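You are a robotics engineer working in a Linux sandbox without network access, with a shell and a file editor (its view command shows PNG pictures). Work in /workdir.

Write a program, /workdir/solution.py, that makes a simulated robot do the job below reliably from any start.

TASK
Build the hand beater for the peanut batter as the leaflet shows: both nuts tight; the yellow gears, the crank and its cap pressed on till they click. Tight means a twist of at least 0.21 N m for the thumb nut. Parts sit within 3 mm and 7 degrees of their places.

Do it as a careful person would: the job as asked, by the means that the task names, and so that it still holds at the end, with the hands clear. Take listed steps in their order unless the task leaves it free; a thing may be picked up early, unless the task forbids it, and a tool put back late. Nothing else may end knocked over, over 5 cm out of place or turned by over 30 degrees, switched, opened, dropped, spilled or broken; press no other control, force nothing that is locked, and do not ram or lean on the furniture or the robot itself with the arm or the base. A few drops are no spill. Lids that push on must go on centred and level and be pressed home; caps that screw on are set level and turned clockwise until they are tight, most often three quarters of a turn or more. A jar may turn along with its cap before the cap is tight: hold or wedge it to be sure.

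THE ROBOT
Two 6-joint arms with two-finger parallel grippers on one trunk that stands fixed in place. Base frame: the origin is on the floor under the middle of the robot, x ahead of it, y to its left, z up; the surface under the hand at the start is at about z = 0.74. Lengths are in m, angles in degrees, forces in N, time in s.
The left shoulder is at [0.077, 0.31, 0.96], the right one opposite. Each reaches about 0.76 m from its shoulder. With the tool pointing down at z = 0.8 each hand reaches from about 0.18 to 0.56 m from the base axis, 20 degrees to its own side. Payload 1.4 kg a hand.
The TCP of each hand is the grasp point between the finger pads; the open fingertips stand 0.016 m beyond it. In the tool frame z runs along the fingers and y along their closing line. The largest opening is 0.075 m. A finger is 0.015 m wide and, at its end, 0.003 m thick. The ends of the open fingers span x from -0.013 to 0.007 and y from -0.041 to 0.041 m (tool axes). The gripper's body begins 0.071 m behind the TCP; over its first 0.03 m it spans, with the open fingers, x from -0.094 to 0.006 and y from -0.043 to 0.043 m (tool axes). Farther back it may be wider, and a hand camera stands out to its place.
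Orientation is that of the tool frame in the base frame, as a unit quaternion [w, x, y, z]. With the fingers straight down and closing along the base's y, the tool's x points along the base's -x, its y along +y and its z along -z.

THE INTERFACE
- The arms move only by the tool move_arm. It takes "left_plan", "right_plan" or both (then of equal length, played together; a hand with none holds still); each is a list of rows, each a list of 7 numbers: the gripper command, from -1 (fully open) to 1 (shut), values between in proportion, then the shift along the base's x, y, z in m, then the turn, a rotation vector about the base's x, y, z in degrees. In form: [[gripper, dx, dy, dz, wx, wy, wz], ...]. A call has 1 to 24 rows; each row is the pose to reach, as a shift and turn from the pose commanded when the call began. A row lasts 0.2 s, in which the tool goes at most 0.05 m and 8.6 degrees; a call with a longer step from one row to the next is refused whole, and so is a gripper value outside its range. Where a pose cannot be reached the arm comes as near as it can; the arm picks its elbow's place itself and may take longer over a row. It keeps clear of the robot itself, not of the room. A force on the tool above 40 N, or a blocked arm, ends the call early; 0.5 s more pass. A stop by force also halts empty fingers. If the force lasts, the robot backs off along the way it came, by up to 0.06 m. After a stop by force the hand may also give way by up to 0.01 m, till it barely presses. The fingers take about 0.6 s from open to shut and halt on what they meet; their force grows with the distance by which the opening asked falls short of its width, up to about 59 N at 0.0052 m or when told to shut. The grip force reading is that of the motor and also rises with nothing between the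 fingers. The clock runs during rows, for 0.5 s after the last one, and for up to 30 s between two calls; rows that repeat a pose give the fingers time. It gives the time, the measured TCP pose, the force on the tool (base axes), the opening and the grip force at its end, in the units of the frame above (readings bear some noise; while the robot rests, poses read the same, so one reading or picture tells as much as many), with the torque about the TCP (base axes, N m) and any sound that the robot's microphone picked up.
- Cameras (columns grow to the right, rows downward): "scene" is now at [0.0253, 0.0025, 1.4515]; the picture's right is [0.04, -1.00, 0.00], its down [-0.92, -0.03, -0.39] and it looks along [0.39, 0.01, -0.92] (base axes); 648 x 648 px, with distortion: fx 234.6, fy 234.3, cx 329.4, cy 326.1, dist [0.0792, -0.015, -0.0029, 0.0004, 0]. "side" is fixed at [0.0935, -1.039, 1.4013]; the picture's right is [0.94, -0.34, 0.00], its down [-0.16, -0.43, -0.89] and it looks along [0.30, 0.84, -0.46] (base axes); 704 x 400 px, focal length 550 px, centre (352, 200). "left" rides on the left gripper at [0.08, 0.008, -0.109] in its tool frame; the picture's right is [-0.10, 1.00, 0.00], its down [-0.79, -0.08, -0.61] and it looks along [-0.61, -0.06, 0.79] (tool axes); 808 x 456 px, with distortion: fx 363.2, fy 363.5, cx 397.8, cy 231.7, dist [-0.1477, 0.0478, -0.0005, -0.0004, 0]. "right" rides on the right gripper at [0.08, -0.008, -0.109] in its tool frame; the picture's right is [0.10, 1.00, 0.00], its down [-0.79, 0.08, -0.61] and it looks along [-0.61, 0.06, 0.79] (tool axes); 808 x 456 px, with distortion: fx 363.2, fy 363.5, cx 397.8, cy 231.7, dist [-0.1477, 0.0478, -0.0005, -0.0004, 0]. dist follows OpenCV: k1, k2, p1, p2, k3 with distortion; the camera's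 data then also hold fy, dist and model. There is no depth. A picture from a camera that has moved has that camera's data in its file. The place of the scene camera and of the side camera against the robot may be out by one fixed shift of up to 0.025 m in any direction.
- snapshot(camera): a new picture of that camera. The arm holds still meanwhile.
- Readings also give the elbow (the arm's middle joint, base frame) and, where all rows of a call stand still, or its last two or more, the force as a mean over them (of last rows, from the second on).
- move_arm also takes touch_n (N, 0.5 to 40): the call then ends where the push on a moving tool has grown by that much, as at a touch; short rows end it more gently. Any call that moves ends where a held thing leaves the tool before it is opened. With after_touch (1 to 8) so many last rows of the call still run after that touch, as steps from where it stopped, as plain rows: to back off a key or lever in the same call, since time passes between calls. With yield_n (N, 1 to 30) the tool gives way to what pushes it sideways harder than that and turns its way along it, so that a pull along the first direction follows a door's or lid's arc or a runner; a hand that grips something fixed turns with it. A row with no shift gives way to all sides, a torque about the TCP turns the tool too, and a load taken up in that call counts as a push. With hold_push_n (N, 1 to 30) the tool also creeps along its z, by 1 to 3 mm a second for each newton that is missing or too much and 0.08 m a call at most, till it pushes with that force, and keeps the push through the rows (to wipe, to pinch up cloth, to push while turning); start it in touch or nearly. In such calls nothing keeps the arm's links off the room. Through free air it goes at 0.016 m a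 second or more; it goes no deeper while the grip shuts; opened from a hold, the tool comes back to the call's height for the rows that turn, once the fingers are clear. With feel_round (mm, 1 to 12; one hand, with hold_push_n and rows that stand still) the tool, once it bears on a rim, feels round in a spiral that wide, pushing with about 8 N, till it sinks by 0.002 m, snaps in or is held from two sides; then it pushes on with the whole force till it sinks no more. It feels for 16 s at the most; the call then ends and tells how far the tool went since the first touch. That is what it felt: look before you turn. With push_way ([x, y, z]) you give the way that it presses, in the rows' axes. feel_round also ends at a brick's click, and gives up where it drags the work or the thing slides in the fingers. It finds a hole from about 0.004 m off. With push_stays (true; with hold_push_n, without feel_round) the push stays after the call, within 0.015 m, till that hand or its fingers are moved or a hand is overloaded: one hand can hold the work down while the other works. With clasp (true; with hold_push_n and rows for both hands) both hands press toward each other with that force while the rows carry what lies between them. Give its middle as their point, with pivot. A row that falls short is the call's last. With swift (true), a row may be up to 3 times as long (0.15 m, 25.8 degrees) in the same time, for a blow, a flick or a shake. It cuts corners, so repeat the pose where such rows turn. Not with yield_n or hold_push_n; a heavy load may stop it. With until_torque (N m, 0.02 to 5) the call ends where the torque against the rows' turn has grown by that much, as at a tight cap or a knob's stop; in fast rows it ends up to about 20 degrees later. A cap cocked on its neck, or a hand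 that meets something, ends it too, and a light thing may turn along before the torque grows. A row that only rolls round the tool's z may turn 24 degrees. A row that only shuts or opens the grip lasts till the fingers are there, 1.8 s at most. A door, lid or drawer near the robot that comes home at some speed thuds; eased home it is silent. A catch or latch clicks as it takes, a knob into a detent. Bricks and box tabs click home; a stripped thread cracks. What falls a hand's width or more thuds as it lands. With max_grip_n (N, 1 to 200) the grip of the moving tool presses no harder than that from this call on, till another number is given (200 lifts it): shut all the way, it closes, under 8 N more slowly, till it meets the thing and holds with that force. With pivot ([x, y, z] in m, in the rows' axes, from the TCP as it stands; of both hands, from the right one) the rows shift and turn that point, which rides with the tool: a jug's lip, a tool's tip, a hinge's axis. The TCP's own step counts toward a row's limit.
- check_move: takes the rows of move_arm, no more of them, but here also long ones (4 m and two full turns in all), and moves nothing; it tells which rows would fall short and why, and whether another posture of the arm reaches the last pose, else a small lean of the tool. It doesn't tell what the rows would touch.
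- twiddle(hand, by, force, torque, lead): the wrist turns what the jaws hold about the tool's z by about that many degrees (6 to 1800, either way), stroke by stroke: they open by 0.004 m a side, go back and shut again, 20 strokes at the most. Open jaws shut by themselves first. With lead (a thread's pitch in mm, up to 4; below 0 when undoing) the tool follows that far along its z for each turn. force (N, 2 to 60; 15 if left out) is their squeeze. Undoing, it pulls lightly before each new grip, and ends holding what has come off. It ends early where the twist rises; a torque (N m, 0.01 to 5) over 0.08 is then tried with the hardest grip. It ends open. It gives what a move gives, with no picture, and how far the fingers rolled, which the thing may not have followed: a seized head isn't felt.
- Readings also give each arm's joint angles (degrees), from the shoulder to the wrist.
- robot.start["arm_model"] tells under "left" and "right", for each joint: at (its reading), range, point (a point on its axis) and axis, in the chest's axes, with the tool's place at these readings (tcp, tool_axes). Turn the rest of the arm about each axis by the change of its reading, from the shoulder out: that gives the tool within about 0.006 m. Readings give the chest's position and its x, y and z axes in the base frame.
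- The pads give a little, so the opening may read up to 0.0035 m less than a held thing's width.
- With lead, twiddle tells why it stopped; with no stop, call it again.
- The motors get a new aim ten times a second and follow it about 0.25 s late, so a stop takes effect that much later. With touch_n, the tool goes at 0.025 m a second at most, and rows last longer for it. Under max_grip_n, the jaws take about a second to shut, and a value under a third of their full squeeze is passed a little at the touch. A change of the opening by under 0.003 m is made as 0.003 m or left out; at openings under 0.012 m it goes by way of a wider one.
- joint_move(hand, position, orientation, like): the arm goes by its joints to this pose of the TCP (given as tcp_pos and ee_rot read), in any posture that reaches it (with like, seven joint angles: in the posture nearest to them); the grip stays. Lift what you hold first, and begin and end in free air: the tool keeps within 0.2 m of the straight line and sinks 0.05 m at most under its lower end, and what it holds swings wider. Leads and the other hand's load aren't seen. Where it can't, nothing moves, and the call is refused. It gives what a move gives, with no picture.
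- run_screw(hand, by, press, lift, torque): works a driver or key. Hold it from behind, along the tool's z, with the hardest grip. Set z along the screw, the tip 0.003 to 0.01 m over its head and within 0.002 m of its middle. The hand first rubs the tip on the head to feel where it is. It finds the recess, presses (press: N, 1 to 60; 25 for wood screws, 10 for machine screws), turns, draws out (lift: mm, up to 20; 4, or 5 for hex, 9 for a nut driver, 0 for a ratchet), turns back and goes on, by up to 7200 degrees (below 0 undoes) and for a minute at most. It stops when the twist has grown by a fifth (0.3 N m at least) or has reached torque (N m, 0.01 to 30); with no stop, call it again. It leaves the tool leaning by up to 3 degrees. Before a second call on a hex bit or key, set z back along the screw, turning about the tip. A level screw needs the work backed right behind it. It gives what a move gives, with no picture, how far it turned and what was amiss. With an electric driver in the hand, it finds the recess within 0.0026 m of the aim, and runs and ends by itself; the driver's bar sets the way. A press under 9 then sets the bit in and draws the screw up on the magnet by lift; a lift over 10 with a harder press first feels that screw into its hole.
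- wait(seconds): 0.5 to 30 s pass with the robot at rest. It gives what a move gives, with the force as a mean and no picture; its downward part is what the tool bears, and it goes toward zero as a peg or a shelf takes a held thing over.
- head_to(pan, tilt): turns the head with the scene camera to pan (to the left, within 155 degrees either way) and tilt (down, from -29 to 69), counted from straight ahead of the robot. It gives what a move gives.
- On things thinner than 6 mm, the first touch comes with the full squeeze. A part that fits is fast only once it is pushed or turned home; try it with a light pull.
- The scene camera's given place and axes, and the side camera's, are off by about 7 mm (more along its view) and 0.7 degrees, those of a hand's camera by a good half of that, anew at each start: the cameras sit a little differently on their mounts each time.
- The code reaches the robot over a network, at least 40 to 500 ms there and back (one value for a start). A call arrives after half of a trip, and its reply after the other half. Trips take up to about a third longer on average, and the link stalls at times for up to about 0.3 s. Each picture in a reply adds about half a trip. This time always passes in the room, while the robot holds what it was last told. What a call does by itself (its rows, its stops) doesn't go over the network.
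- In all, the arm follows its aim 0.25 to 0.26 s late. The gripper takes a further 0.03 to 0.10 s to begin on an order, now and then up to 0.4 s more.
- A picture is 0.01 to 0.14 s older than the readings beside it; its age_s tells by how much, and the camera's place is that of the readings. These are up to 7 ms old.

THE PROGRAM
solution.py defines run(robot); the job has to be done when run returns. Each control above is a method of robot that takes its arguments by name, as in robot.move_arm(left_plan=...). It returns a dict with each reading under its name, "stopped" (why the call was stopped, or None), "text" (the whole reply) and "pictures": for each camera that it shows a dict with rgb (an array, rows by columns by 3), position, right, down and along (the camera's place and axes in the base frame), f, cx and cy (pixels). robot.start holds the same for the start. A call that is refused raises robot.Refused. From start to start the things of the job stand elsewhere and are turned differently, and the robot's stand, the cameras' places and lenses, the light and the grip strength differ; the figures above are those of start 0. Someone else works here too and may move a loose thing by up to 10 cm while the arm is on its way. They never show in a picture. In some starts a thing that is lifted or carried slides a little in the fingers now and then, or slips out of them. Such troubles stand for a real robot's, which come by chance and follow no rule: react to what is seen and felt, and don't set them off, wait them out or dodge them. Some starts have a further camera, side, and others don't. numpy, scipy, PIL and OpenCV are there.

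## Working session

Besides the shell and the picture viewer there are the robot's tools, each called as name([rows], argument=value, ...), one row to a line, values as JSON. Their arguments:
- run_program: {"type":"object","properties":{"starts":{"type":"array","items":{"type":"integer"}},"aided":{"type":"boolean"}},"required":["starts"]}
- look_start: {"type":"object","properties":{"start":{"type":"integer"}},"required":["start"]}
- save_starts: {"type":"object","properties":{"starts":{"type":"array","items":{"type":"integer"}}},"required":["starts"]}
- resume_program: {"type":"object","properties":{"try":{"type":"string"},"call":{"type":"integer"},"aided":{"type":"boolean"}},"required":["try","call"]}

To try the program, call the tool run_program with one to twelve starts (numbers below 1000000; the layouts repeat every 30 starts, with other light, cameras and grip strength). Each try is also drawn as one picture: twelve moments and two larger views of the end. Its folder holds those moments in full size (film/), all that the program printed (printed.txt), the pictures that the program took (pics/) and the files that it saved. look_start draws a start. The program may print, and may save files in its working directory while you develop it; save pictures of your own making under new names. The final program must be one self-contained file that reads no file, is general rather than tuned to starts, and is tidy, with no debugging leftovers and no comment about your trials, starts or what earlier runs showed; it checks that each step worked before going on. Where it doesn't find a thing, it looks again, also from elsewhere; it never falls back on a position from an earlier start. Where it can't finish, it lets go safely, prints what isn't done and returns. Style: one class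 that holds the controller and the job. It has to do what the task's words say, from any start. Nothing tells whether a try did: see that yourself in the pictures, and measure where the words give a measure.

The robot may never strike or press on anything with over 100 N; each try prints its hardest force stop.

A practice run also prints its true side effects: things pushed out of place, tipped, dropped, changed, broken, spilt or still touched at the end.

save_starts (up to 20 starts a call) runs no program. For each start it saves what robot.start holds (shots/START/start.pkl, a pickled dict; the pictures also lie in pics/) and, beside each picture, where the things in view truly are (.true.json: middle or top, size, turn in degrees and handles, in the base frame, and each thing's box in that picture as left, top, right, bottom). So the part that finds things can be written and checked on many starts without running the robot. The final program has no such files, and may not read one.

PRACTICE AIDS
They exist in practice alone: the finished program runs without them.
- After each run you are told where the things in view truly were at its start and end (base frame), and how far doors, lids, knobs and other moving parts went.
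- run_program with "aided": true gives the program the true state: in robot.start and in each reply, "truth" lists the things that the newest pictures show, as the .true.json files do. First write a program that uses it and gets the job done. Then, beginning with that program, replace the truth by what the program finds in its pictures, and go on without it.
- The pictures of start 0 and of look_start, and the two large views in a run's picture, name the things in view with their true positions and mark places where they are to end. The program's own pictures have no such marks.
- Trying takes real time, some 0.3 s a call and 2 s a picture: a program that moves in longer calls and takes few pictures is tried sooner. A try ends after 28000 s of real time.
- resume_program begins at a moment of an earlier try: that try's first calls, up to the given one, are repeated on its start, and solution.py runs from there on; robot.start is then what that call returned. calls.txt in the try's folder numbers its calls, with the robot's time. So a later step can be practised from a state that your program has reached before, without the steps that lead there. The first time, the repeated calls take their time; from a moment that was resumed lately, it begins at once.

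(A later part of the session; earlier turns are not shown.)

View /workdir/v/m.png

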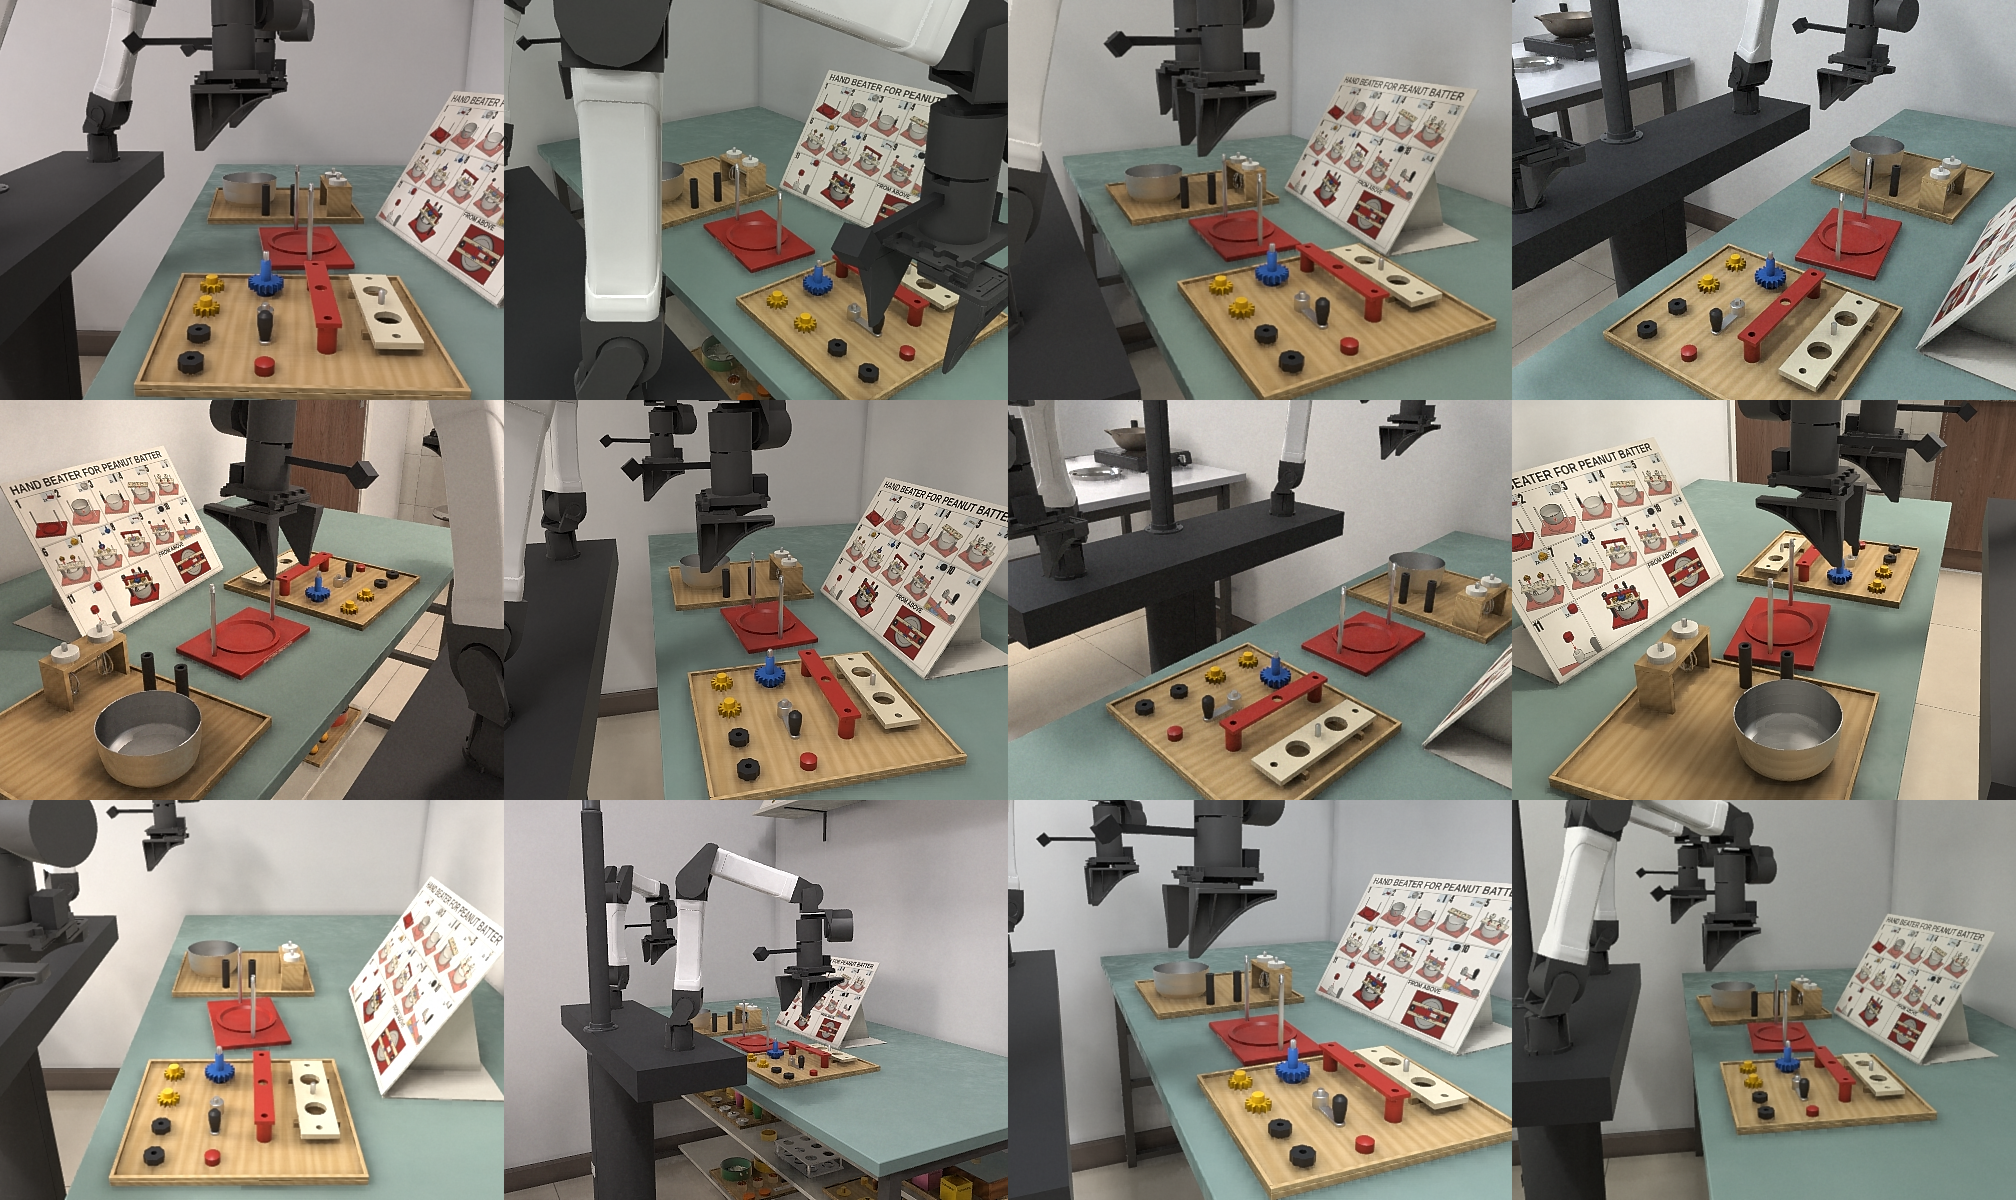

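View /workdir/v/s.png

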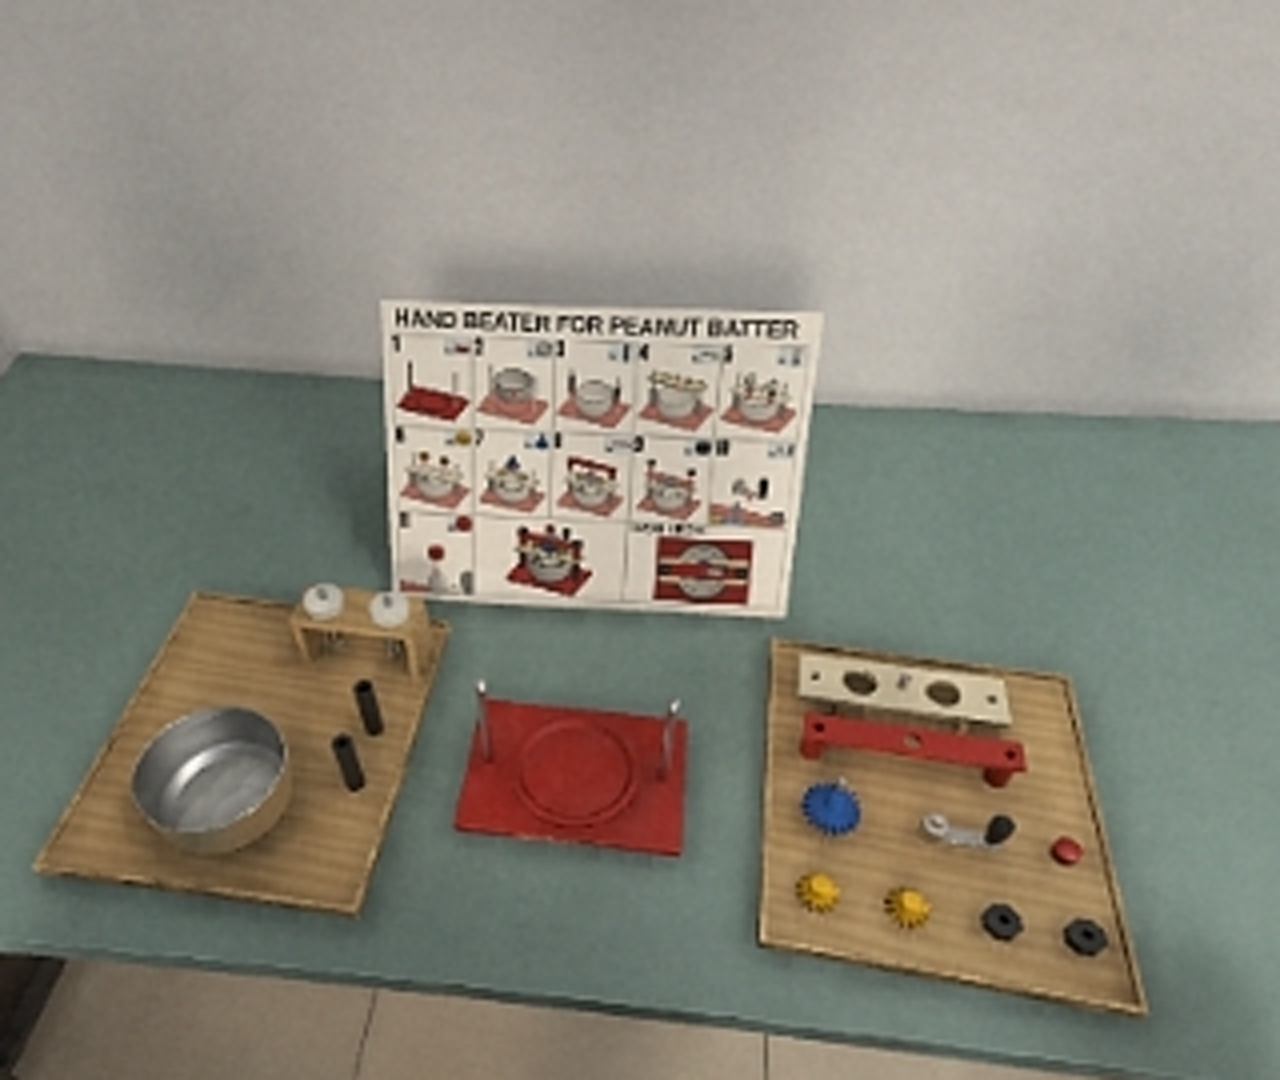

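```bash
cd /workdir; cat > solution.py <<'E'
import numpy as np, time, os, pickle, sys
from scipy.spatial.transform import Rotation as Rot
def q2R(q): return Rot.from_quat([q[1],q[2],q[3],q[0]]).as_matrix()
DOWN=np.diag([-1.,1,-1])
def ori(yaw=0,lean=0):
    return Rot.from_euler('z',yaw,degrees=True).as_matrix()@Rot.from_euler('y',-lean,degrees=True).as_matrix()@DOWN
def run(robot):
    print(os.getcwd(), os.listdir('.'), [m for m in dir(robot) if not m.startswith('_')])
    r=robot.start
    cmd={h:(np.array(r[h+'_tcp_pos']),q2R(r[h+'_ee_rot'])) for h in('left','right')}
    log=[]
    def go(h,p,R,g=-1):
        p0,R0=cmd[h]; d=np.array(p)-p0; w=Rot.from_matrix(R@R0.T).as_rotvec(degrees=True)
        n=int(max(np.linalg.norm(d)/0.03,np.linalg.norm(w)/7))+1
        rows=[[g,*(d*k/n),*(w*k/n)] for k in range(1,n+1)]
        t=time.time()
        r=robot.move_arm(**{h+'_plan':[[float(v) for v in x] for x in rows]})
        print('GO',h,p,'real',round(time.time()-t,2),list(r['pictures']),[k for k in r]); print(r['text'])
        cmd[h]=(np.array(p),R)
        return r
    def snap(h):
        t=time.time(); r=robot.snapshot(camera=h); print('SNAP',round(time.time()-t,2),list(r), r['text'])
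        log.append(r)
    for p,y,l in [((0.45,-0.03,0.98),10,15),((0.55,0.0,0.98),10,20),((0.58,0.06,1.0),15,25),((0.58,-0.04,1.0),10,25),((0.58,0.06,0.94),15,30),((0.58,-0.04,0.94),10,30),((0.6,0.06,1.03),15,35),((0.6,-0.04,1.03),10,35)]:
        go('right',p,ori(y,l)); snap('right')
    print(robot.check_move(right_plan=[[-1,0,-0.2,-0.2,0,35,0]]))
    pickle.dump(log,open('log.pkl','wb'))
E
```

```text
(no output)
```

run_program(starts=[0], aided=true)

```text
start 0: the program ran to its end; ended at 17 s after 17 calls; force stops 0; side effects: none; picture: runs/003_start0/film.png
truly, at the start (base frame, m): beater stand middle [0.506, 0.018, 0.808], turned -82.0 degrees; beater bowl middle [0.412, 0.319, 0.778], turned -89.0 degrees; gear deck middle [0.608, -0.248, 0.771], turned -91.0 degrees; spacer sleeve middle [0.508, 0.215, 0.781], turned -89.0 degrees; beater whisk middle [0.598, 0.281, 0.795], turned -89.0 degrees; spacer sleeve middle [0.448, 0.215, 0.781], turned -89.0 degrees; beater whisk middle [0.598, 0.216, 0.795], turned -89.0 degrees; large gear middle [0.465, -0.182, 0.778], turned -91.0 degrees; gear bridge middle [0.533, -0.247, 0.767], turned -91.0 degrees; small gear middle [0.391, -0.171, 0.758], turned -91.0 degrees; thumb nut middle [0.389, -0.311, 0.755], turned -91.0 degrees; small gear middle [0.39, -0.241, 0.758], turned -91.0 degrees; thumb nut middle [0.388, -0.371, 0.755], turned -91.0 degrees; beater crank middle [0.464, -0.29, 0.767], turned -91.0 degrees; hub cap middle [0.463, -0.372, 0.755], turned -91.0 degrees; gear tray middle [0.499, -0.267, 0.749], turned -91.0 degrees
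truly, at the end (base frame, m): beater stand middle [0.506, 0.018, 0.808], turned -82.0 degrees; beater bowl middle [0.412, 0.319, 0.778], turned -89.0 degrees; gear deck middle [0.608, -0.248, 0.771], turned -91.0 degrees; spacer sleeve middle [0.508, 0.215, 0.781], turned -89.0 degrees; beater whisk middle [0.598, 0.281, 0.795], turned -89.0 degrees; spacer sleeve middle [0.448, 0.215, 0.781], turned -89.0 degrees; beater whisk middle [0.598, 0.216, 0.795], turned -89.0 degrees; large gear middle [0.465, -0.182, 0.778], turned -91.0 degrees; gear bridge middle [0.533, -0.247, 0.767], turned -91.0 degrees; small gear middle [0.391, -0.171, 0.758], turned -91.0 degrees; thumb nut middle [0.389, -0.311, 0.755], turned -91.0 degrees; small gear middle [0.39, -0.241, 0.758], turned -91.0 degrees; thumb nut middle [0.388, -0.371, 0.755], turned -91.0 degrees; beater crank middle [0.464, -0.29, 0.767], turned -91.0 degrees; hub cap middle [0.463, -0.372, 0.755], turned -91.0 degrees; gear tray middle [0.499, -0.267, 0.749], turned -91.0 degrees
0]]
head pan, tilt: [2.0, 66.9]
SNAP 0.72 ['stopped', 'text', 'taken', 'truth', 'pictures'] taken
{'stopped': None, 'text': 'every row is in reach', 'every row is in reach': '', 'truth': [{'name': 'beater stand', 'centre': [0.506, 0.018, 0.808], 'size': [0.2, 0.14, 0.137], 'yaw': -82.0, 'tilt': 0, 'foot_top_z': [0.74, 0.877]}, {'name': 'beater bowl', 'centre': [0.412, 0.319, 0.778], 'size': [0.124, 0.124, 0.06], 'yaw': -89.0, 'tilt': 0, 'foot_top_z': [0.748, 0.808]}, {'name': 'gear deck', 'centre': [0.608, -0.248, 0.771], 'size': [0.188, 0.052, 0.026], 'yaw': -91.0, 'tilt': 0, 'foot_top_z': [0.758, 0.784]}, {'name': 'spacer sleeve', 'centre': [0.508, 0.215, 0.781], 'size': [0.018, 0.018, 0.066], 'yaw': -89.0, 'tilt': 0, 'foot_top_z':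 [0.748, 0.814]}, {'name': 'beater whisk', 'centre': [0.598, 0.281, 0.795], 'size': [0.037, 0.037, 0.086], 'yaw': -89.0, 'tilt': 0, 'foot_top_z': [0.752, 0.838]}, {'name': 'spacer sleeve', 'centre': [0.448, 0.215, 0.781], 'size': [0.018, 0.018, 0.066], 'yaw': -89.0, 'tilt': 0, 'foot_top_z': [0.748, 0.814]}, {'name': 'beater whisk', 'centre': [0.598, 0.216, 0.795], 'size': [0.037, 0.037, 0.086], 'yaw': -89.0, 'tilt': 0, 'foot_top_z': [0.752, 0.838]}, {'name': 'large gear', 'centre': [0.465, -0.182, 0.778], 'size': [0.049, 0.049, 0.061], 'yaw': -91.0, 'tilt': 0, 'foot_top_z': [0.748, 0.809]}, {'name': 'gear bridge', 'centre': [0.533, -0.247, 0.767], 'size': [0.184, 0.028, 0.038], 'yaw': -91.0, 'tilt': 0, 'foot_top_z': [0.748, 0.786]}, {'name': 'small gear', 'centre': [0.391, -0.171, 0.758], 'size': [0.033, 0.033, 0.02], 'yaw': -91.0, 'tilt': 0, 'foot_top_z': [0.748, 0.768]}, {'name': 'thumb nut', 'centre': [0.389, -0.311, 0.755], 'size': [0.028, 0.028, 0.014], 'yaw': -91.0, 'tilt': 0, 'foot_top_z': [0.748, 0.762]}, {'name': 'small gear', 'centre': [0.39, -0.241, 0.758], 'size': [0.033, 0.033, 0.02], 'yaw': -91.0, 'tilt': 0, 'foot_top_z': [0.748, 0.768]}, {'name': 'thumb nut', 'centre': [0.388, -0.371, 0.755], 'size': [0.028, 0.028, 0.014], 'yaw': -91.0, 'tilt': 0, 'foot_top_z': [0.748, 0.762]}, {'name': 'beater crank', 'centre': [0.464, -0.29, 0.767], 'size': [0.068, 0.021, 0.038], 'yaw': -91.0, 'tilt': 0, 'foot_top_z': [0.748, 0.786]}, {'name': 'hub cap', 'centre': [0.463, -0.372, 0.755], 'size': [0.021, 0.021, 0.014], 'yaw': -91.0, 'tilt': 0, 'foot_top_z': [0.748, 0.762]}, {'name': 'gear tray', 'centre': [0.499, -0.267, 0.749], 'size': [0.28, 0.32, 0.018], 'yaw': -91.0, 'tilt': 0, 'foot_top_z': [0.74, 0.758]}], 'pictures': {}}
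```

```bash
cd /workdir; ls -R runs/003_start0 | head -80; head -c 5000 runs/003_start0/printed.txt; cat runs/003_start0/calls.txt | cut -c1-200
```

```text
runs/003_start0:
calls.txt
film
film.png
log.pkl
pics
printed.txt
solution.py

runs/003_start0/film:
00_0s.png
01_0s.png
02_5s.png
03_5s.png
04_5s.png
05_12s.png
06_12s.png
07_17s.png
08_17s.png
09_17s.png
10_17s.png
11_17s.png

runs/003_start0/pics:
000_left.json
000_left.png
000_right.json
000_right.png
000_scene.json
000_scene.png
000_side.json
000_side.png
002_right.json
002_right.png
004_right.json
004_right.png
007_right.json
007_right.png
009_right.json
009_right.png
011_right.json
011_right.png
014_right.json
014_right.png
016_right.json
016_right.png
018_right.json
018_right.png
/workdir/runs/003_start0 ['.link', 'solution.py', 'printed.txt', 'pics'] ['Refused', 'start']
GO right (0.45, -0.03, 0.98) real 1.13 [] ['stopped', 'text', 'clock', 'left_tcp_pos', 'left_ee_rot', 'left_ft_force', 'left_ft_torque', 'left_opening', 'left_finger_force', 'left_joint angles', 'left_elbow', 'right_tcp_pos', 'right_ee_rot', 'right_ft_force', 'right_ft_torque', 'right_opening', 'right_finger_force', 'right_joint angles', 'right_elbow', "right joints allow a turn about the tool's z of", 'chest position', 'chest axes', 'head pan, tilt', 'truth', 'pictures']
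clock: 2.0
left_tcp_pos: [0.263, 0.4559, 0.9826]
left_ee_rot: [-0.004, 0.002, 1.0, 0.007]
left_ft_force: [0.0, 1.3, -0.2]
left_ft_torque: [0.03, -0.04, 0.02]
left_opening: 0.075
left_finger_force: 0.1
left_joint angles: [-31.7, 4.3, 0.0, 99.7, 76.0, 90.9, -31.9]
left_elbow: [0.094, 0.321, 1.223]
right_tcp_pos: [0.4499, -0.0312, 0.9819]
right_ee_rot: [0.131, -0.084, 0.988, 0.014]
right_ft_force: [-10.1, -7.8, -6.0]
right_ft_torque: [0.11, -0.13, -0.06]
right_opening: 0.075
right_finger_force: 0.0
right_joint angles: [34.5, 49.4, 0.0, 32.5, 84.2, 96.0, 24.1]
right_elbow: [0.2418, -0.1749, 1.132]
right joints allow a turn about the tool's z of: [90.0, -140.0]
chest position: [-0.0001, 0.0002, 0.9598]
chest axes: [[1.0, 0.0, 0.0], [0.0, 1.0, 0.0], [0.0, 0.0, 1.0]]
head pan, tilt: [2.0, 66.9]
SNAP 0.86 ['stopped', 'text', 'taken', 'truth', 'pictures'] taken
GO right (0.55, 0.0, 0.98) real 0.7 [] ['stopped', 'text', 'clock', 'left_tcp_pos', 'left_ee_rot', 'left_ft_force', 'left_ft_torque', 'left_opening', 'left_finger_force', 'left_joint angles', 'left_elbow', 'right_tcp_pos', 'right_ee_rot', 'right_ft_force', 'right_ft_torque', 'right_opening', 'right_finger_force', 'right_joint angles', 'right_elbow', 'right hand out of reach, approached as far as the arm can', "right joints allow a turn about the tool's z of", 'chest position', 'chest axes', 'head pan, tilt', 'truth', 'pictures']
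clock: 3.5
left_tcp_pos: [0.263, 0.456, 0.9826]
left_ee_rot: [-0.004, 0.002, 1.0, 0.007]
left_ft_force: [-1.0, -0.7, 0.3]
left_ft_torque: [0.03, -0.01, 0.06]
left_opening: 0.075
left_finger_force: 0.1
left_joint angles: [-31.7, 4.3, 0.0, 99.7, 76.0, 90.9, -31.9]
left_elbow: [0.094, 0.321, 1.223]
right_tcp_pos: [0.4587, -0.0259, 0.9803]
right_ee_rot: [0.137, -0.087, 0.987, 0.016]
right_ft_force: [-2.6, -2.9, 0.0]
right_ft_torque: [0.07, -0.01, 0.1]
right_opening: 0.075
right_finger_force: 0.0
right_joint angles: [34.5, 54.8, 0.0, 22.6, 87.9, 96.2, 23.7]
right_elbow: [0.2541, -0.1658, 1.1121]
right hand out of reach, approached as far as the arm can: row 1 (row 1: joint 4 at its end (1 is at the shoulder); short by 0.015 m and 0.0 degrees)
right joints allow a turn about the tool's z of: [90.0, -10.0]
chest position: [-0.0001, 0.0002, 0.9598]
chest axes: [[1.0, 0.0, 0.0], [0.0, 1.0, 0.0], [0.0, 0.0, 1.0]]
head pan, tilt: [2.0, 66.9]
SNAP 0.76 ['stopped', 'text', 'taken', 'truth', 'pictures'] taken
GO right (0.58, 0.06, 1.0) real 0.76 [] ['stopped', 'text', 'clock', 'left_tcp_pos', 'left_ee_rot', 'left_ft_force', 'left_ft_torque', 'left_opening', 'left_finger_force', 'left_joint angles', 'left_elbow', 'right_tcp_pos', 'right_ee_rot', 'right_ft_force', 'right_ft_torque', 'right_opening', 'right_finger_force', 'right_joint angles', 'right_elbow', 'right hand out of reach, approached as far as the arm can', "right joints allow a turn about the tool's z of", 'chest position', 'chest axes', 'head pan, tilt', 'truth', 'pictures']
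clock: 5.0
left_tcp_pos: [0.2631, 0.4559, 0.9826]
left_ee_rot: [-0.004, 0.002, 1.0, 0.007]
left_ft_force: [0.5, -0.2, 0.1]
left_ft_torque: [0.0, 0.0, -0.05]
left_opening: 0.075
left_finger_force: 0.1
left_joint angles: [-31.7, 4.3, 0.0, 99.7, 76.0, 90.9, -31.9]
left_elbow: [0.094, 0.321, 1.223]
right_tcp_pos: [0.4613, -0.0241, 0.978]
right_ee_rot: [0.141, -0.088, 0.986, 0.018]
right_ft_force: [-1.0, -1.5, -0.8]
right_ft_torque: [0.08, -0.03, -0.04]
right_opening: 0.075
right_finger_force: 0.1
right_joint angles: [34.5, 54.9, 0.0, 23.1, 86.9, 96.1, 23.5]
right_elbow: [0.2541, -0.1658, 1.1121]
right hand out of reach, approached as far as the arm can: row 1 (row 1: joint 4 at its end (1 is at the shoulder); short by 0.021 m and 2.0 degrees)
right joints allow a turn about the tool's z of: [90.0, -10.0]
chest position: [-0.0001, 0.0002, 0.9598]
chest axes: [[1.0, 0.0, 0.0], [0.0, 1.0, 0.0], [0.0, 0.0, 1.0]]
head pan, tilt: [2.0, 66.9]
SNAP 0.97 ['stopped', 'text', 'taken', 'truth', 'pictures'] taken
GO right (0.58, -0.04, 1.0) real 1.02 [] ['stopped', 'text', 'clock', 'left_tcp_pos', 'left_ee_rot', 'left_ft_force', 'left_ft_torque', 'left_opening', 'left_finger_force', 'left_joint angles', 'left_elbow', 'right_tcp_pos', 'right_ee_rot', 'right_ft_force', 'right_ft_torque', 'right_opening', 'right_finger_force', 'right_joint angles', 'right_elbow', "right joints allow a turn about the tool's z of", 'chest position', 'chest axes', 'head pan, tilt', 'truth', 'pictu1 2.0 s move_arm
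2 2.3 s snapshot
3 3.5 s move_arm
4 3.9 s snapshot
5 5.0 s move_arm
6 5.4 s snapshot
7 7.2 s move_arm
8 7.5 s snapshot
9 9.3 s move_arm
10 9.6 s snapshot
11 11.6 s move_arm
12 11.9 s snapshot
13 13.9 s move_arm
14 14.2 s snapshot
15 16.0 s move_arm
16 16.3 s snapshot
17 16.8 s check_move
```

View /workdir/runs/003_start0/film.png

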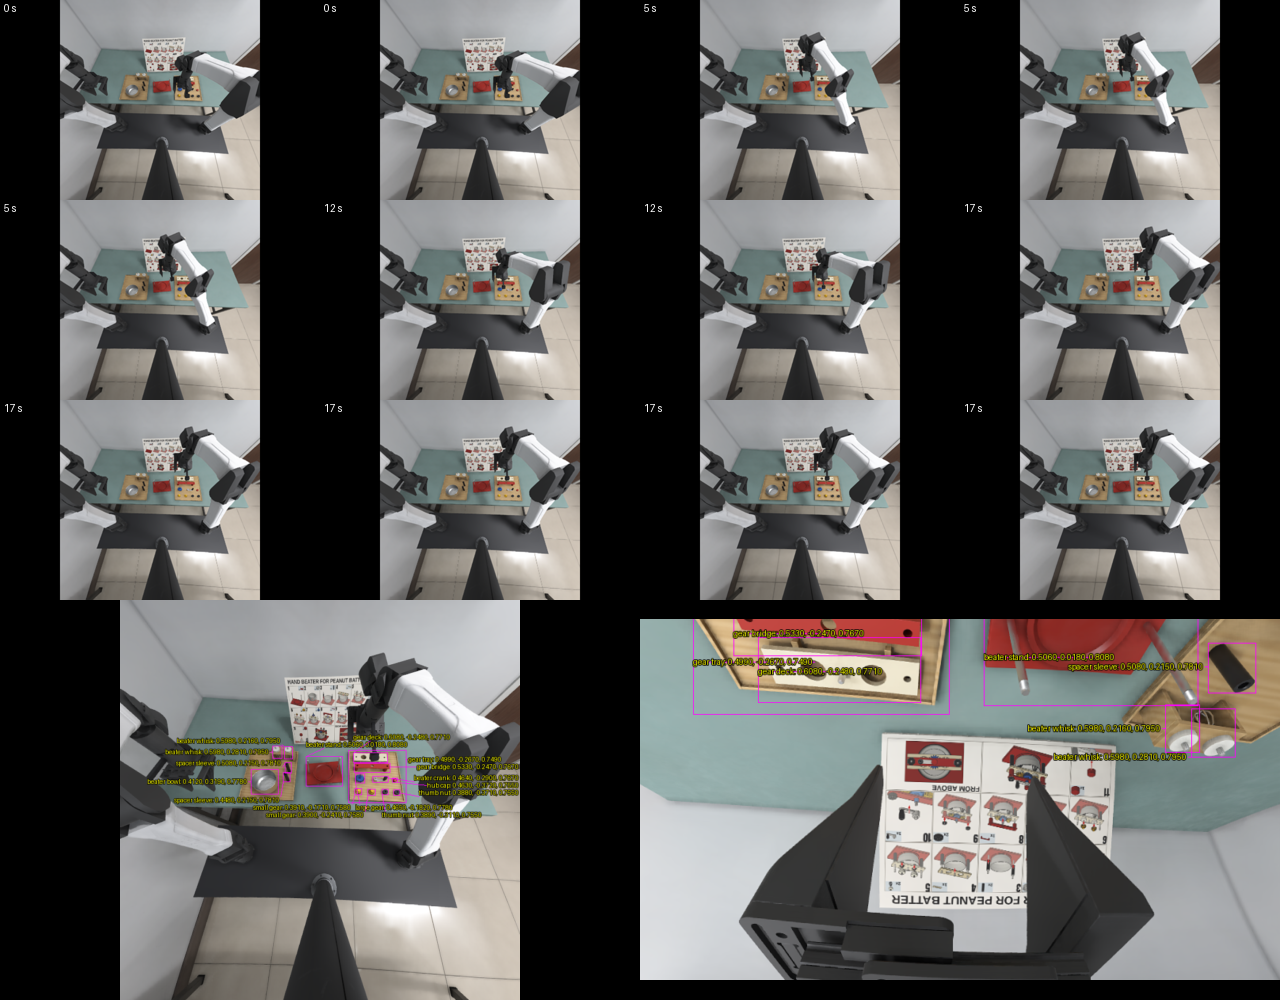

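```bash
cd /workdir; mkdir -p dev; cat > dev/kin.py <<'E'
import numpy as np, cv2
def rv2R(w): return cv2.Rodrigues(np.asarray(w,float))[0]
def R2rv(R):
    from scipy.spatial.transform import Rotation as Rot
    return Rot.from_matrix(R).as_rotvec()
def q2R(q):
    from scipy.spatial.transform import Rotation as Rot
    return Rot.from_quat([q[1],q[2],q[3],q[0]]).as_matrix()
def Rz(a): return rv2R([0,0,np.radians(a)])
def Ry(a): return rv2R([0,np.radians(a),0])
def Rx(a): return rv2R([np.radians(a),0,0])
DOWN=np.diag([-1.,1,-1])
def ori(yaw=0,lean=0,roll=0): return Rz(yaw)@Ry(-lean)@Rx(roll)@DOWN
J=[0,1,3,4,5,6]
class Kin:
    def __init__(s,start,h):
        m=start['arm_model'][h]; c=np.array(start['chest position'])
        s.at=np.radians(m['at'])[J]; s.rng=np.radians(m['range'])[J]
        s.pt=np.array(m['point'])[J]+c; s.ax=np.array(m['axis'])[J]; s.ax/=np.linalg.norm(s.ax,axis=1)[:,None]
        s.p0=np.array(m['tcp'])+c; R=np.array(m['tool_axes']).T; u,_,v=np.linalg.svd(R); s.R0=u@v
    def fk(s,q,jac=False):
        R=np.eye(3); t=np.zeros(3); A=[];P=[]
        for i in range(6):
            A.append(R@s.ax[i]);P.append(R@s.pt[i]+t)
            Q=rv2R(s.ax[i]*(q[i]-s.at[i])); t=t+R@(s.pt[i]-Q@s.pt[i]); R=R@Q
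        p=R@s.p0+t; R=R@s.R0
        if jac:
            A=np.array(A);P=np.array(P)
            return p,R,np.vstack([np.cross(A,p-P).T,A.T]),P
        return p,R
    def ik(s,p,R,q0=None):
        q=s.at.copy() if q0 is None else q0.copy()
        for _ in range(60):
            a,B,Jm,_P=s.fk(q,True); e=np.r_[p-a,0.2*R2rv(R@B.T)]; Jm[3:]*=0.2
            if np.linalg.norm(e)<1e-5: break
            d=np.linalg.solve(Jm.T@Jm+1e-5*np.eye(6),Jm.T@e); d*=min(1,0.4/np.abs(d).max())
            q=np.clip(q+d,s.rng[:,0],s.rng[:,1])
        return q,np.linalg.norm(e)
    def margin(s,p,R):
        q,e=s.ik(np.array(p,float),R)
        return -1 if e>1e-3 else np.degrees(min((q-s.rng[:,0]).min(),(s.rng[:,1]-q).min()))
E
cat > dev/reach.py <<'E'
import pickle,sys; sys.path.insert(0,'dev')
from kin import *
d=pickle.load(open('shots/0/start.pkl','rb'))
K={h:Kin(d,h) for h in('left','right')}
print(K['right'].fk(np.radians([34.5, 49.4, 32.5, 84.2, 96.0, 24.1])), q2R([0.131, -0.084, 0.988, 0.014]))
def tab(h,p):
    print(h,p,' rows lean, cols yaw')
    ys=range(-150,181,30)
    print('     ',' '.join('%4d'%y for y in ys))
    for l in (-20,-10,0,10,20,30,45):
        print('%4d '%l,' '.join('%4d'%K[h].margin(p,ori(y,l)) for y in ys))
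tab('right',(0.61,-0.19,0.77)); tab('right',(0.61,-0.19,0.82)); tab('right',(0.507,0.075,0.83)); tab('right',(0.507,0.075,0.90));tab('right',(0.507,0.075,0.93));tab('right',(0.507,0.155,0.90))
tab('left',(0.613,0.28,0.83)); tab('left',(0.613,0.28,0.91)); tab('left',(0.505,-0.07,0.95));tab('left',(0.505,0.01,0.91))
E
python3 dev/reach.py
```

```text
(array([ 0.44989162, -0.03117802,  0.98177679]), array([[-0.95182579, -0.16857354,  0.25614571],
       [-0.16131225,  0.98567337,  0.04925823],
       [-0.26077963,  0.00556581, -0.96538231]])) [[-0.95159296 -0.16955756  0.25636121]
 [-0.16222564  0.98550407  0.04964435]
 [-0.26106259  0.00565285 -0.96530532]]
right (0.61, -0.19, 0.77)  rows lean, cols yaw
      -150 -120  -90  -60  -30    0   30   60   90  120  150  180
 -20    -1   -1   -1   -1   -1   -1   -1   -1   -1   17   -1   -1
 -10    -1   -1   -1   -1   -1   -1   -1   -1   -1   -1   -1   -1
   0    -1   -1   -1   -1   -1   -1   -1   -1   -1   -1   -1   -1
  10    -1   -1   -1   -1   -1   -1   -1   -1   -1   -1   -1   -1
  20    -1   -1   -1   -1   24   37   35   11   -1   -1   -1   -1
  30    -1   -1   -1   -1   50   58   58   44   -1   -1   -1   -1
  45    -1   -1   -1   28   56   66   66   52   -1   -1   -1   -1
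right (0.61, -0.19, 0.82)  rows lean, cols yaw
      -150 -120  -90  -60  -30    0   30   60   90  120  150  180
 -20    -1   -1   -1   -1   -1   -1   -1   -1   -1   -1   -1   -1
 -10    -1   -1   -1   -1   -1   -1   -1   -1   -1   -1   -1   -1
   0    -1   -1   -1   -1   -1   -1   -1   -1   -1   -1   -1   -1
  10    -1   -1   -1   -1   -1   -1   -1   -1   -1   -1   -1   -1
  20    -1   -1   -1   -1   -1   28   25   -1   -1   -1   -1   -1
  30    -1   -1   -1   -1   42   55   53   36   -1   -1   -1   -1
  45    -1   -1   -1   18   56   73   72   52   -1   -1   -1   -1
right (0.507, 0.075, 0.83)  rows lean, cols yaw
      -150 -120  -90  -60  -30    0   30   60   90  120  150  180
 -20    -1   -1   -1   -1   -1   -1   -1   -1   -1   -1   -1   -1
 -10    -1   -1   -1   -1   -1   -1   -1   -1   -1   -1   -1   -1
   0    -1   -1   -1   -1   -1   -1   -1   -1   -1   -1   -1   -1
  10    -1   -1   -1   -1   -1   -1   -1   -1   -1   -1   -1   -1
  20    -1   -1   -1   -1   -1   -1   -1   -1   -1   -1   -1   -1
  30    -1   -1   -1   -1   -1   27   46   43   -1   -1   -1   -1
  45    -1   -1   -1   -1   -1   57   69   68   51   -1   -1   -1
right (0.507, 0.075, 0.9)  rows lean, cols yaw
      -150 -120  -90  -60  -30    0   30   60   90  120  150  180
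 -20    -1   -1   -1   -1   -1   -1   -1   -1   -1   -1   -1   -1
 -10    -1   -1   -1   -1   -1   -1   -1   -1   -1   -1   -1   -1
   0    -1   -1   -1   -1   -1   -1   -1   -1   -1   -1   -1   -1
  10    -1   -1   -1   -1   -1   -1   -1   -1   -1   -1   -1   -1
  20    -1   -1   -1   -1   -1   -1   -1   -1   -1   -1   -1   -1
  30    -1   -1   -1   -1   -1   -1   26   17   -1   -1   -1   -1
  45    -1   -1   -1   -1   -1   49   67   64   36   -1   -1   -1
right (0.507, 0.075, 0.93)  rows lean, cols yaw
      -150 -120  -90  -60  -30    0   30   60   90  120  150  180
 -20    -1   -1   -1   -1   -1   -1   -1   -1   -1   -1   -1   -1
 -10    -1   -1   -1   -1   -1   -1   -1   -1   -1   -1   -1   -1
   0    -1   -1   -1   -1   -1   -1   -1   -1   -1   -1   -1   -1
  10    -1   -1   -1   -1   -1   -1   -1   -1   -1   -1   -1   -1
  20    -1   -1   -1   -1   -1   -1   -1   -1   -1   -1   -1   -1
  30    -1   -1   -1   -1   -1   -1   -1   -1   -1   -1   -1   -1
  45    -1   -1   -1   -1   -1   43   61   58   27   -1   -1   -1
right (0.507, 0.155, 0.9)  rows lean, cols yaw
      -150 -120  -90  -60  -30    0   30   60   90  120  150  180
 -20    -1   -1   -1   -1   -1   -1   -1   -1   -1   -1   -1   -1
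 -10    -1   -1   -1   -1   -1   -1   -1   -1   -1   -1   -1   -1
   0    -1   -1   -1   -1   -1   -1   -1   -1   -1   -1   -1   -1
  10    -1   -1   -1   -1   -1   -1   -1   -1   -1   -1   -1   -1
  20    -1   -1   -1   -1   -1   -1   -1   -1   -1   -1   -1   -1
  30    -1   -1   -1   -1   -1   -1   -1   -1   -1   -1   -1   -1
  45    -1   -1   -1   -1   -1   -1   36   36   -1   -1   -1   -1
left (0.613, 0.28, 0.83)  rows lean, cols yaw
      -150 -120  -90  -60  -30    0   30   60   90  120  150  180
 -20    -1    8   -1   -1   -1   -1   -1   -1   -1    4   -1   -1
 -10    -1    6   -1   -1   -1   -1   -1   -1   -1    2   -1   -1
   0    -1   -1   -1   -1   -1   -1   -1   -1   -1   -1   -1   -1
  10    -1   -1   -1   -1   -1   -1   -1   -1   -1   -1   -1   -1
  20    -1   -1   -1   -1   26   31   24   -1   -1   -1   -1   -1
  30    -1   -1   -1   27   50   56   48   22   -1   -1   -1   -1
  45    -1   -1   -1   47   65   76   62   40   -1   -1   -1   -1
left (0.613, 0.28, 0.91)  rows lean, cols yaw
      -150 -120  -90  -60  -30    0   30   60   90  120  150  180
 -20    -1    5   -1   -1   -1   -1   -1   -1   -1    4   -1   -1
 -10    -1   -1   -1   -1   -1   -1   -1   -1   -1   -1   -1   -1
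   0    -1   -1   -1   -1   -1   -1   -1   -1   -1   -1   -1   -1
  10    -1   -1   -1   -1   -1   -1   -1   -1   -1   -1   -1   -1
  20    -1   -1   -1   -1   -1   -1   -1   -1   -1   -1   -1   -1
  30    -1   -1   -1   -1   33   40   30   -1   -1   -1   -1   -1
  45    -1   -1   -1   31   63   71   60   23   -1   -1   -1   -1
left (0.505, -0.07, 0.95)  rows lean, cols yaw
      -150 -120  -90  -60  -30    0   30   60   90  120  150  180
 -20    -1   -1   -1   -1   -1   -1   -1   -1   -1   -1   -1   -1
 -10    -1   -1   -1   -1   -1   -1   -1   -1   -1   -1   -1   -1
   0    -1   -1   -1   -1   -1   -1   -1   -1   -1   -1   -1   -1
  10    -1   -1   -1   -1   -1   -1   -1   -1   -1   -1   -1   -1
  20    -1   -1   -1   -1   -1   -1   -1   -1   -1   -1   -1   -1
  30    -1   -1   -1   -1   -1   -1   -1   -1   -1   -1   -1   -1
  45    -1   -1   19   54   58   39   -1   -1   -1   -1   -1   -1
left (0.505, 0.01, 0.91)  rows lean, cols yaw
      -150 -120  -90  -60  -30    0   30   60   90  120  150  180
 -20    10   -1   -1   -1   -1   -1   -1   -1    3   -1   -1   -1
 -10     2   -1   -1   -1   -1   -1   -1   -1    1   -1   -1   -1
   0    -1   -1   -1   -1   -1   -1   -1   -1   -1   -1   -1   -1
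  10    -1   -1   -1   -1   -1   -1   -1   -1   -1   -1   -1   -1
  20    -1   -1   -1   15   20   11   -1   -1   -1   -1   -1   -1
  30    -1   -1   18   39   45   36    9   -1   -1   -1   -1   -1
  45    -1   -1   38   66   74   61   28   -1   -1   -1   -1   -1
```

```bash
cd /workdir; cat > dev/base.py <<'E'
import numpy as np, time, pickle
from kin import *
class Bot:
    def __init__(s,robot):
        s.robot=robot; s.r=robot.start; s.log=[]
        import os
        st=robot.start if 'arm_model' in robot.start else pickle.load(open('/workdir/shots/0/start.pkl','rb'))
        s.K={h:Kin(st,h) for h in('left','right')}
        s.g={h:(-1 if s.r[h+'_finger_force']<3 else 1) for h in s.K}
    def pose(s,h): return np.array(s.r[h+'_tcp_pos']),q2R(s.r[h+'_ee_rot'])
    def call(s,name,**kw):
        r=getattr(s.robot,name)(**kw)
        if 'clock' in r: s.r=r
        s.log.append((name,kw,{**s.r,'pictures':r['pictures'],'truth':r.get('truth')}))
        return r
    def show(s,h,tag=''):
        r=s.r
        extra={k:v for k,v in r.items() if not k.startswith(('left_','right_','chest','head','truth','pictures','text','clock','arm_model')) and 'joints allow' not in k and v is not None}
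        print(len(s.log),tag,h,'t',r['clock'],r[h+'_tcp_pos'],'F',r[h+'_ft_force'],'T',r[h+'_ft_torque'],'o',r[h+'_opening'],r[h+'_finger_force'],extra)
    def rel(s,h,d,w=(0,0,0),n=None,hold=0,**kw):
        d=np.array(d,float);w=np.array(w,float)
        n=n or int(max(np.linalg.norm(d)/0.03,np.linalg.norm(w)/7))+1
        rows=[[float(v) for v in(s.g[h],*(d*min(k,n)/n),*(w*min(k,n)/n))] for k in range(1,n+1+hold)]
        return s.call('move_arm',**{h+'_plan':rows},**kw)
    def go(s,h,p,R,**kw):
        p=np.array(p,float)
        if s.K[h].margin(p,R)<1: print('UNREACH',h,p); return None
        p0,R0=s.pose(h)
        return s.rel(h,p-p0,np.degrees(R2rv(R@R0.T)),**kw)
    def snap(s,h): return s.call('snapshot',camera=h)['pictures'][h]
    def save(s): pickle.dump([('start',{},s.robot.start)]+s.log,open('log.pkl','wb'))
E
cat > solution.py <<'E'
import sys; sys.path.insert(0,'/workdir/dev')
from base import *
def run(robot):
    b=Bot(robot)
    def v(h,p,y,l):
        if b.go(h,p,ori(y,l)): b.show(h,str((p,y,l))); b.snap(h)
    R='right';L='left'
    v(R,(0.40,-0.1,0.96),20,20)
    v(R,(0.58,-0.03,1.0),25,60)
    v(R,(0.66,-0.04,0.98),20,65)
    v(R,(0.65,0.05,0.98),25,70)
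    v(R,(0.64,-0.06,0.92),20,55)
    v(R,(0.55,-0.2,0.95),10,40)
    v(R,(0.60,-0.25,0.84),0,30)
    v(R,(0.60,-0.25,0.82),0,45)
    v(R,(0.53,-0.25,0.82),0,10)
    v(R,(0.53,-0.25,0.82),40,30)
    v(R,(0.53,-0.25,0.82),-40,30)
    v(R,(0.48,-0.18,0.84),0,0)
    v(R,(0.48,-0.30,0.82),0,0)
    v(R,(0.46,-0.32,0.82),0,-20)
    v(R,(0.48,-0.30,0.81),0,35)
    v(R,(0.40,-0.33,0.79),0,0)
    v(R,(0.40,-0.33,0.78),0,40)
    v(R,(0.40,-0.21,0.79),0,40)
    v(R,(0.40,-0.21,0.79),0,0)
    v(R,(0.40,-0.21,0.84),0,-20)
    v(R,(0.35,-0.3,0.95),0,0)
    v(L,(0.40,0.3,0.9),0,0)
    v(L,(0.48,0.22,0.86),0,0)
    v(L,(0.48,0.22,0.85),0,35)
    v(L,(0.59,0.25,0.87),0,25)
    v(L,(0.59,0.25,0.86),0,45)
    v(L,(0.59,0.25,0.86),-40,45)
    v(L,(0.55,0.2,0.95),-30,45)
    v(L,(0.66,0.12,0.98),-20,65)
    v(L,(0.64,0.10,0.92),-20,55)
    v(L,(0.51,0.10,0.92),-30,25)
    v(L,(0.51,0.10,0.90),-30,45)
    v(L,(0.45,0.08,0.86),-30,45)
    v(L,(0.42,0.05,0.88),-20,10)
    b.save()
E
```

```text
(no output)
```

run_program(starts=[0], aided=true)

```text
start 0: the program ran to its end; ended at 78 s after 66 calls; force stops 0; side effects: none; picture: runs/004_start0/film.png
truly, at the start (base frame, m): beater stand middle [0.506, 0.018, 0.808], turned -82.0 degrees; beater bowl middle [0.412, 0.319, 0.778], turned -89.0 degrees; gear deck middle [0.608, -0.248, 0.771], turned -91.0 degrees; spacer sleeve middle [0.508, 0.215, 0.781], turned -89.0 degrees; beater whisk middle [0.598, 0.281, 0.795], turned -89.0 degrees; spacer sleeve middle [0.448, 0.215, 0.781], turned -89.0 degrees; beater whisk middle [0.598, 0.216, 0.795], turned -89.0 degrees; large gear middle [0.465, -0.182, 0.778], turned -91.0 degrees; gear bridge middle [0.533, -0.247, 0.767], turned -91.0 degrees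; small gear middle [0.391, -0.171, 0.758], turned -91.0 degrees; thumb nut middle [0.389, -0.311, 0.755], turned -91.0 degrees; small gear middle [0.39, -0.241, 0.758], turned -91.0 degrees; thumb nut middle [0.388, -0.371, 0.755], turned -91.0 degrees; beater crank middle [0.464, -0.29, 0.767], turned -91.0 degrees; hub cap middle [0.463, -0.372, 0.755], turned -91.0 degrees; gear tray middle [0.499, -0.267, 0.749], turned -91.0 degrees
truly, at the end (base frame, m): beater stand middle [0.506, 0.018, 0.808], turned -82.0 degrees; beater bowl middle [0.412, 0.319, 0.778], turned -89.0 degrees; gear deck middle [0.608, -0.248, 0.771], turned -91.0 degrees; spacer sleeve middle [0.508, 0.215, 0.781], turned -89.0 degrees; beater whisk middle [0.599, 0.281, 0.795], turned -92.0 degrees; spacer sleeve middle [0.448, 0.215, 0.781], turned -89.0 degrees; beater whisk middle [0.599, 0.216, 0.795], turned -89.0 degrees; large gear middle [0.465, -0.182, 0.778], turned -91.0 degrees; gear bridge middle [0.533, -0.247, 0.767], turned -91.0 degrees; small gear middle [0.391, -0.171, 0.758], turned -91.0 degrees; thumb nut middle [0.389, -0.311, 0.755], turned -91.0 degrees; small gear middle [0.39, -0.241, 0.758], turned -91.0 degrees; thumb nut middle [0.387, -0.371, 0.755], turned -91.0 degrees; beater crank middle [0.464, -0.29, 0.767], turned -91.0 degrees; hub cap middle [0.463, -0.372, 0.755], turned -91.0 degrees; gear tray middle [0.499, -0.267, 0.749], turned -91.0 degrees
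right t 34.4 [0.4816, -0.2997, 0.8083] F [-5.0, 1.2, 0.3] T [-0.03, -0.06, -0.11] o 0.075 0.1 {}
29 ((0.4, -0.33, 0.79), 0, 0) right t 37.0 [0.4011, -0.3303, 0.7948] F [-8.6, 1.6, 0.2] T [0.07, -0.13, -0.1] o 0.075 0.1 {}
31 ((0.4, -0.33, 0.78), 0, 40) right t 39.6 [0.4003, -0.3289, 0.7771] F [1.7, -0.9, 2.9] T [0.08, 0.11, -0.02] o 0.075 0.1 {}
33 ((0.4, -0.21, 0.79), 0, 40) right t 41.6 [0.3974, -0.2128, 0.7908] F [-2.3, -2.9, -0.1] T [0.06, -0.08, 0.1] o 0.075 0.1 {}
35 ((0.4, -0.21, 0.79), 0, 0) right t 44.1 [0.4005, -0.2085, 0.7914] F [-6.8, -1.2, 0.0] T [-0.01, -0.11, -0.06] o 0.075 0.1 {}
37 ((0.4, -0.21, 0.84), 0, -20) right t 46.0 [0.4008, -0.211, 0.8406] F [-11.5, -1.4, 0.1] T [-0.04, -0.17, -0.04] o 0.075 0.0 {}
39 ((0.35, -0.3, 0.95), 0, 0) right t 48.3 [0.348, -0.2985, 0.9484] F [-3.6, 2.2, -2.3] T [0.03, -0.11, -0.08] o 0.075 0.0 {}
41 ((0.4, 0.3, 0.9), 0, 0) left t 51.2 [0.3988, 0.2979, 0.9011] F [-6.4, -0.1, -0.5] T [0.05, 0.02, -0.05] o 0.075 0.0 {}
43 ((0.48, 0.22, 0.86), 0, 0) left t 53.3 [0.4828, 0.2226, 0.859] F [-11.7, 2.4, -1.3] T [-0.06, -0.11, -0.05] o 0.075 0.1 {}
45 ((0.48, 0.22, 0.85), 0, 35) left t 55.6 [0.4774, 0.2198, 0.8473] F [4.5, -0.3, -0.3] T [-0.09, 0.12, -0.02] o 0.075 0.0 {}
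47 ((0.59, 0.25, 0.87), 0, 25) left t 57.6 [0.5878, 0.2505, 0.8708] F [-15.2, 0.5, -3.0] T [-0.01, -0.11, 0.07] o 0.075 0.1 {}
49 ((0.59, 0.25, 0.86), 0, 45) left t 59.5 [0.5899, 0.2486, 0.8681] F [3.1, -1.0, 3.4] T [-0.1, 0.21, -0.09] o 0.075 0.0 {}
51 ((0.59, 0.25, 0.86), -40, 45) left t 62.3 [0.5933, 0.2486, 0.8568] F [-11.0, 0.1, -0.1] T [-0.03, -0.15, -0.09] o 0.075 0.0 {}
53 ((0.55, 0.2, 0.95), -30, 45) left t 64.4 [0.5502, 0.2019, 0.9441] F [6.2, -0.3, 0.0] T [-0.04, -0.05, -0.08] o 0.075 0.1 {}
55 ((0.66, 0.12, 0.98), -20, 65) left t 66.7 [0.658, 0.1218, 0.9838] F [-12.2, 4.6, -1.8] T [-0.09, -0.14, -0.09] o 0.075 0.0 {}
57 ((0.64, 0.1, 0.92), -20, 55) left t 68.6 [0.6419, 0.0982, 0.9215] F [-10.9, 4.5, -0.4] T [0.03, 0.03, -0.07] o 0.075 0.1 {}
59 ((0.51, 0.1, 0.92), -30, 25) left t 70.9 [0.5071, 0.1011, 0.913] F [3.0, -1.8, -0.8] T [-0.07, -0.07, 0.01] o 0.075 0.1 {}
61 ((0.51, 0.1, 0.9), -30, 45) left t 72.8 [0.5122, 0.0986, 0.9002] F [5.9, -2.8, 0.1] T [0.08, 0.08, 0.07] o 0.075 0.0 {}
63 ((0.45, 0.08, 0.86), -30, 45) left t 74.7 [0.4486, 0.0819, 0.8596] F [3.8, -3.0, 0.8] T [0.13, 0.09, 0.08] o 0.075 0.0 {}
65 ((0.42, 0.05, 0.88), -20, 10) left t 77.2 [0.4221, 0.0499, 0.8853] F [-8.4, 7.0, -1.7] T [-0.02, -0.13, -0.01] o 0.075 0.0 {}
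```

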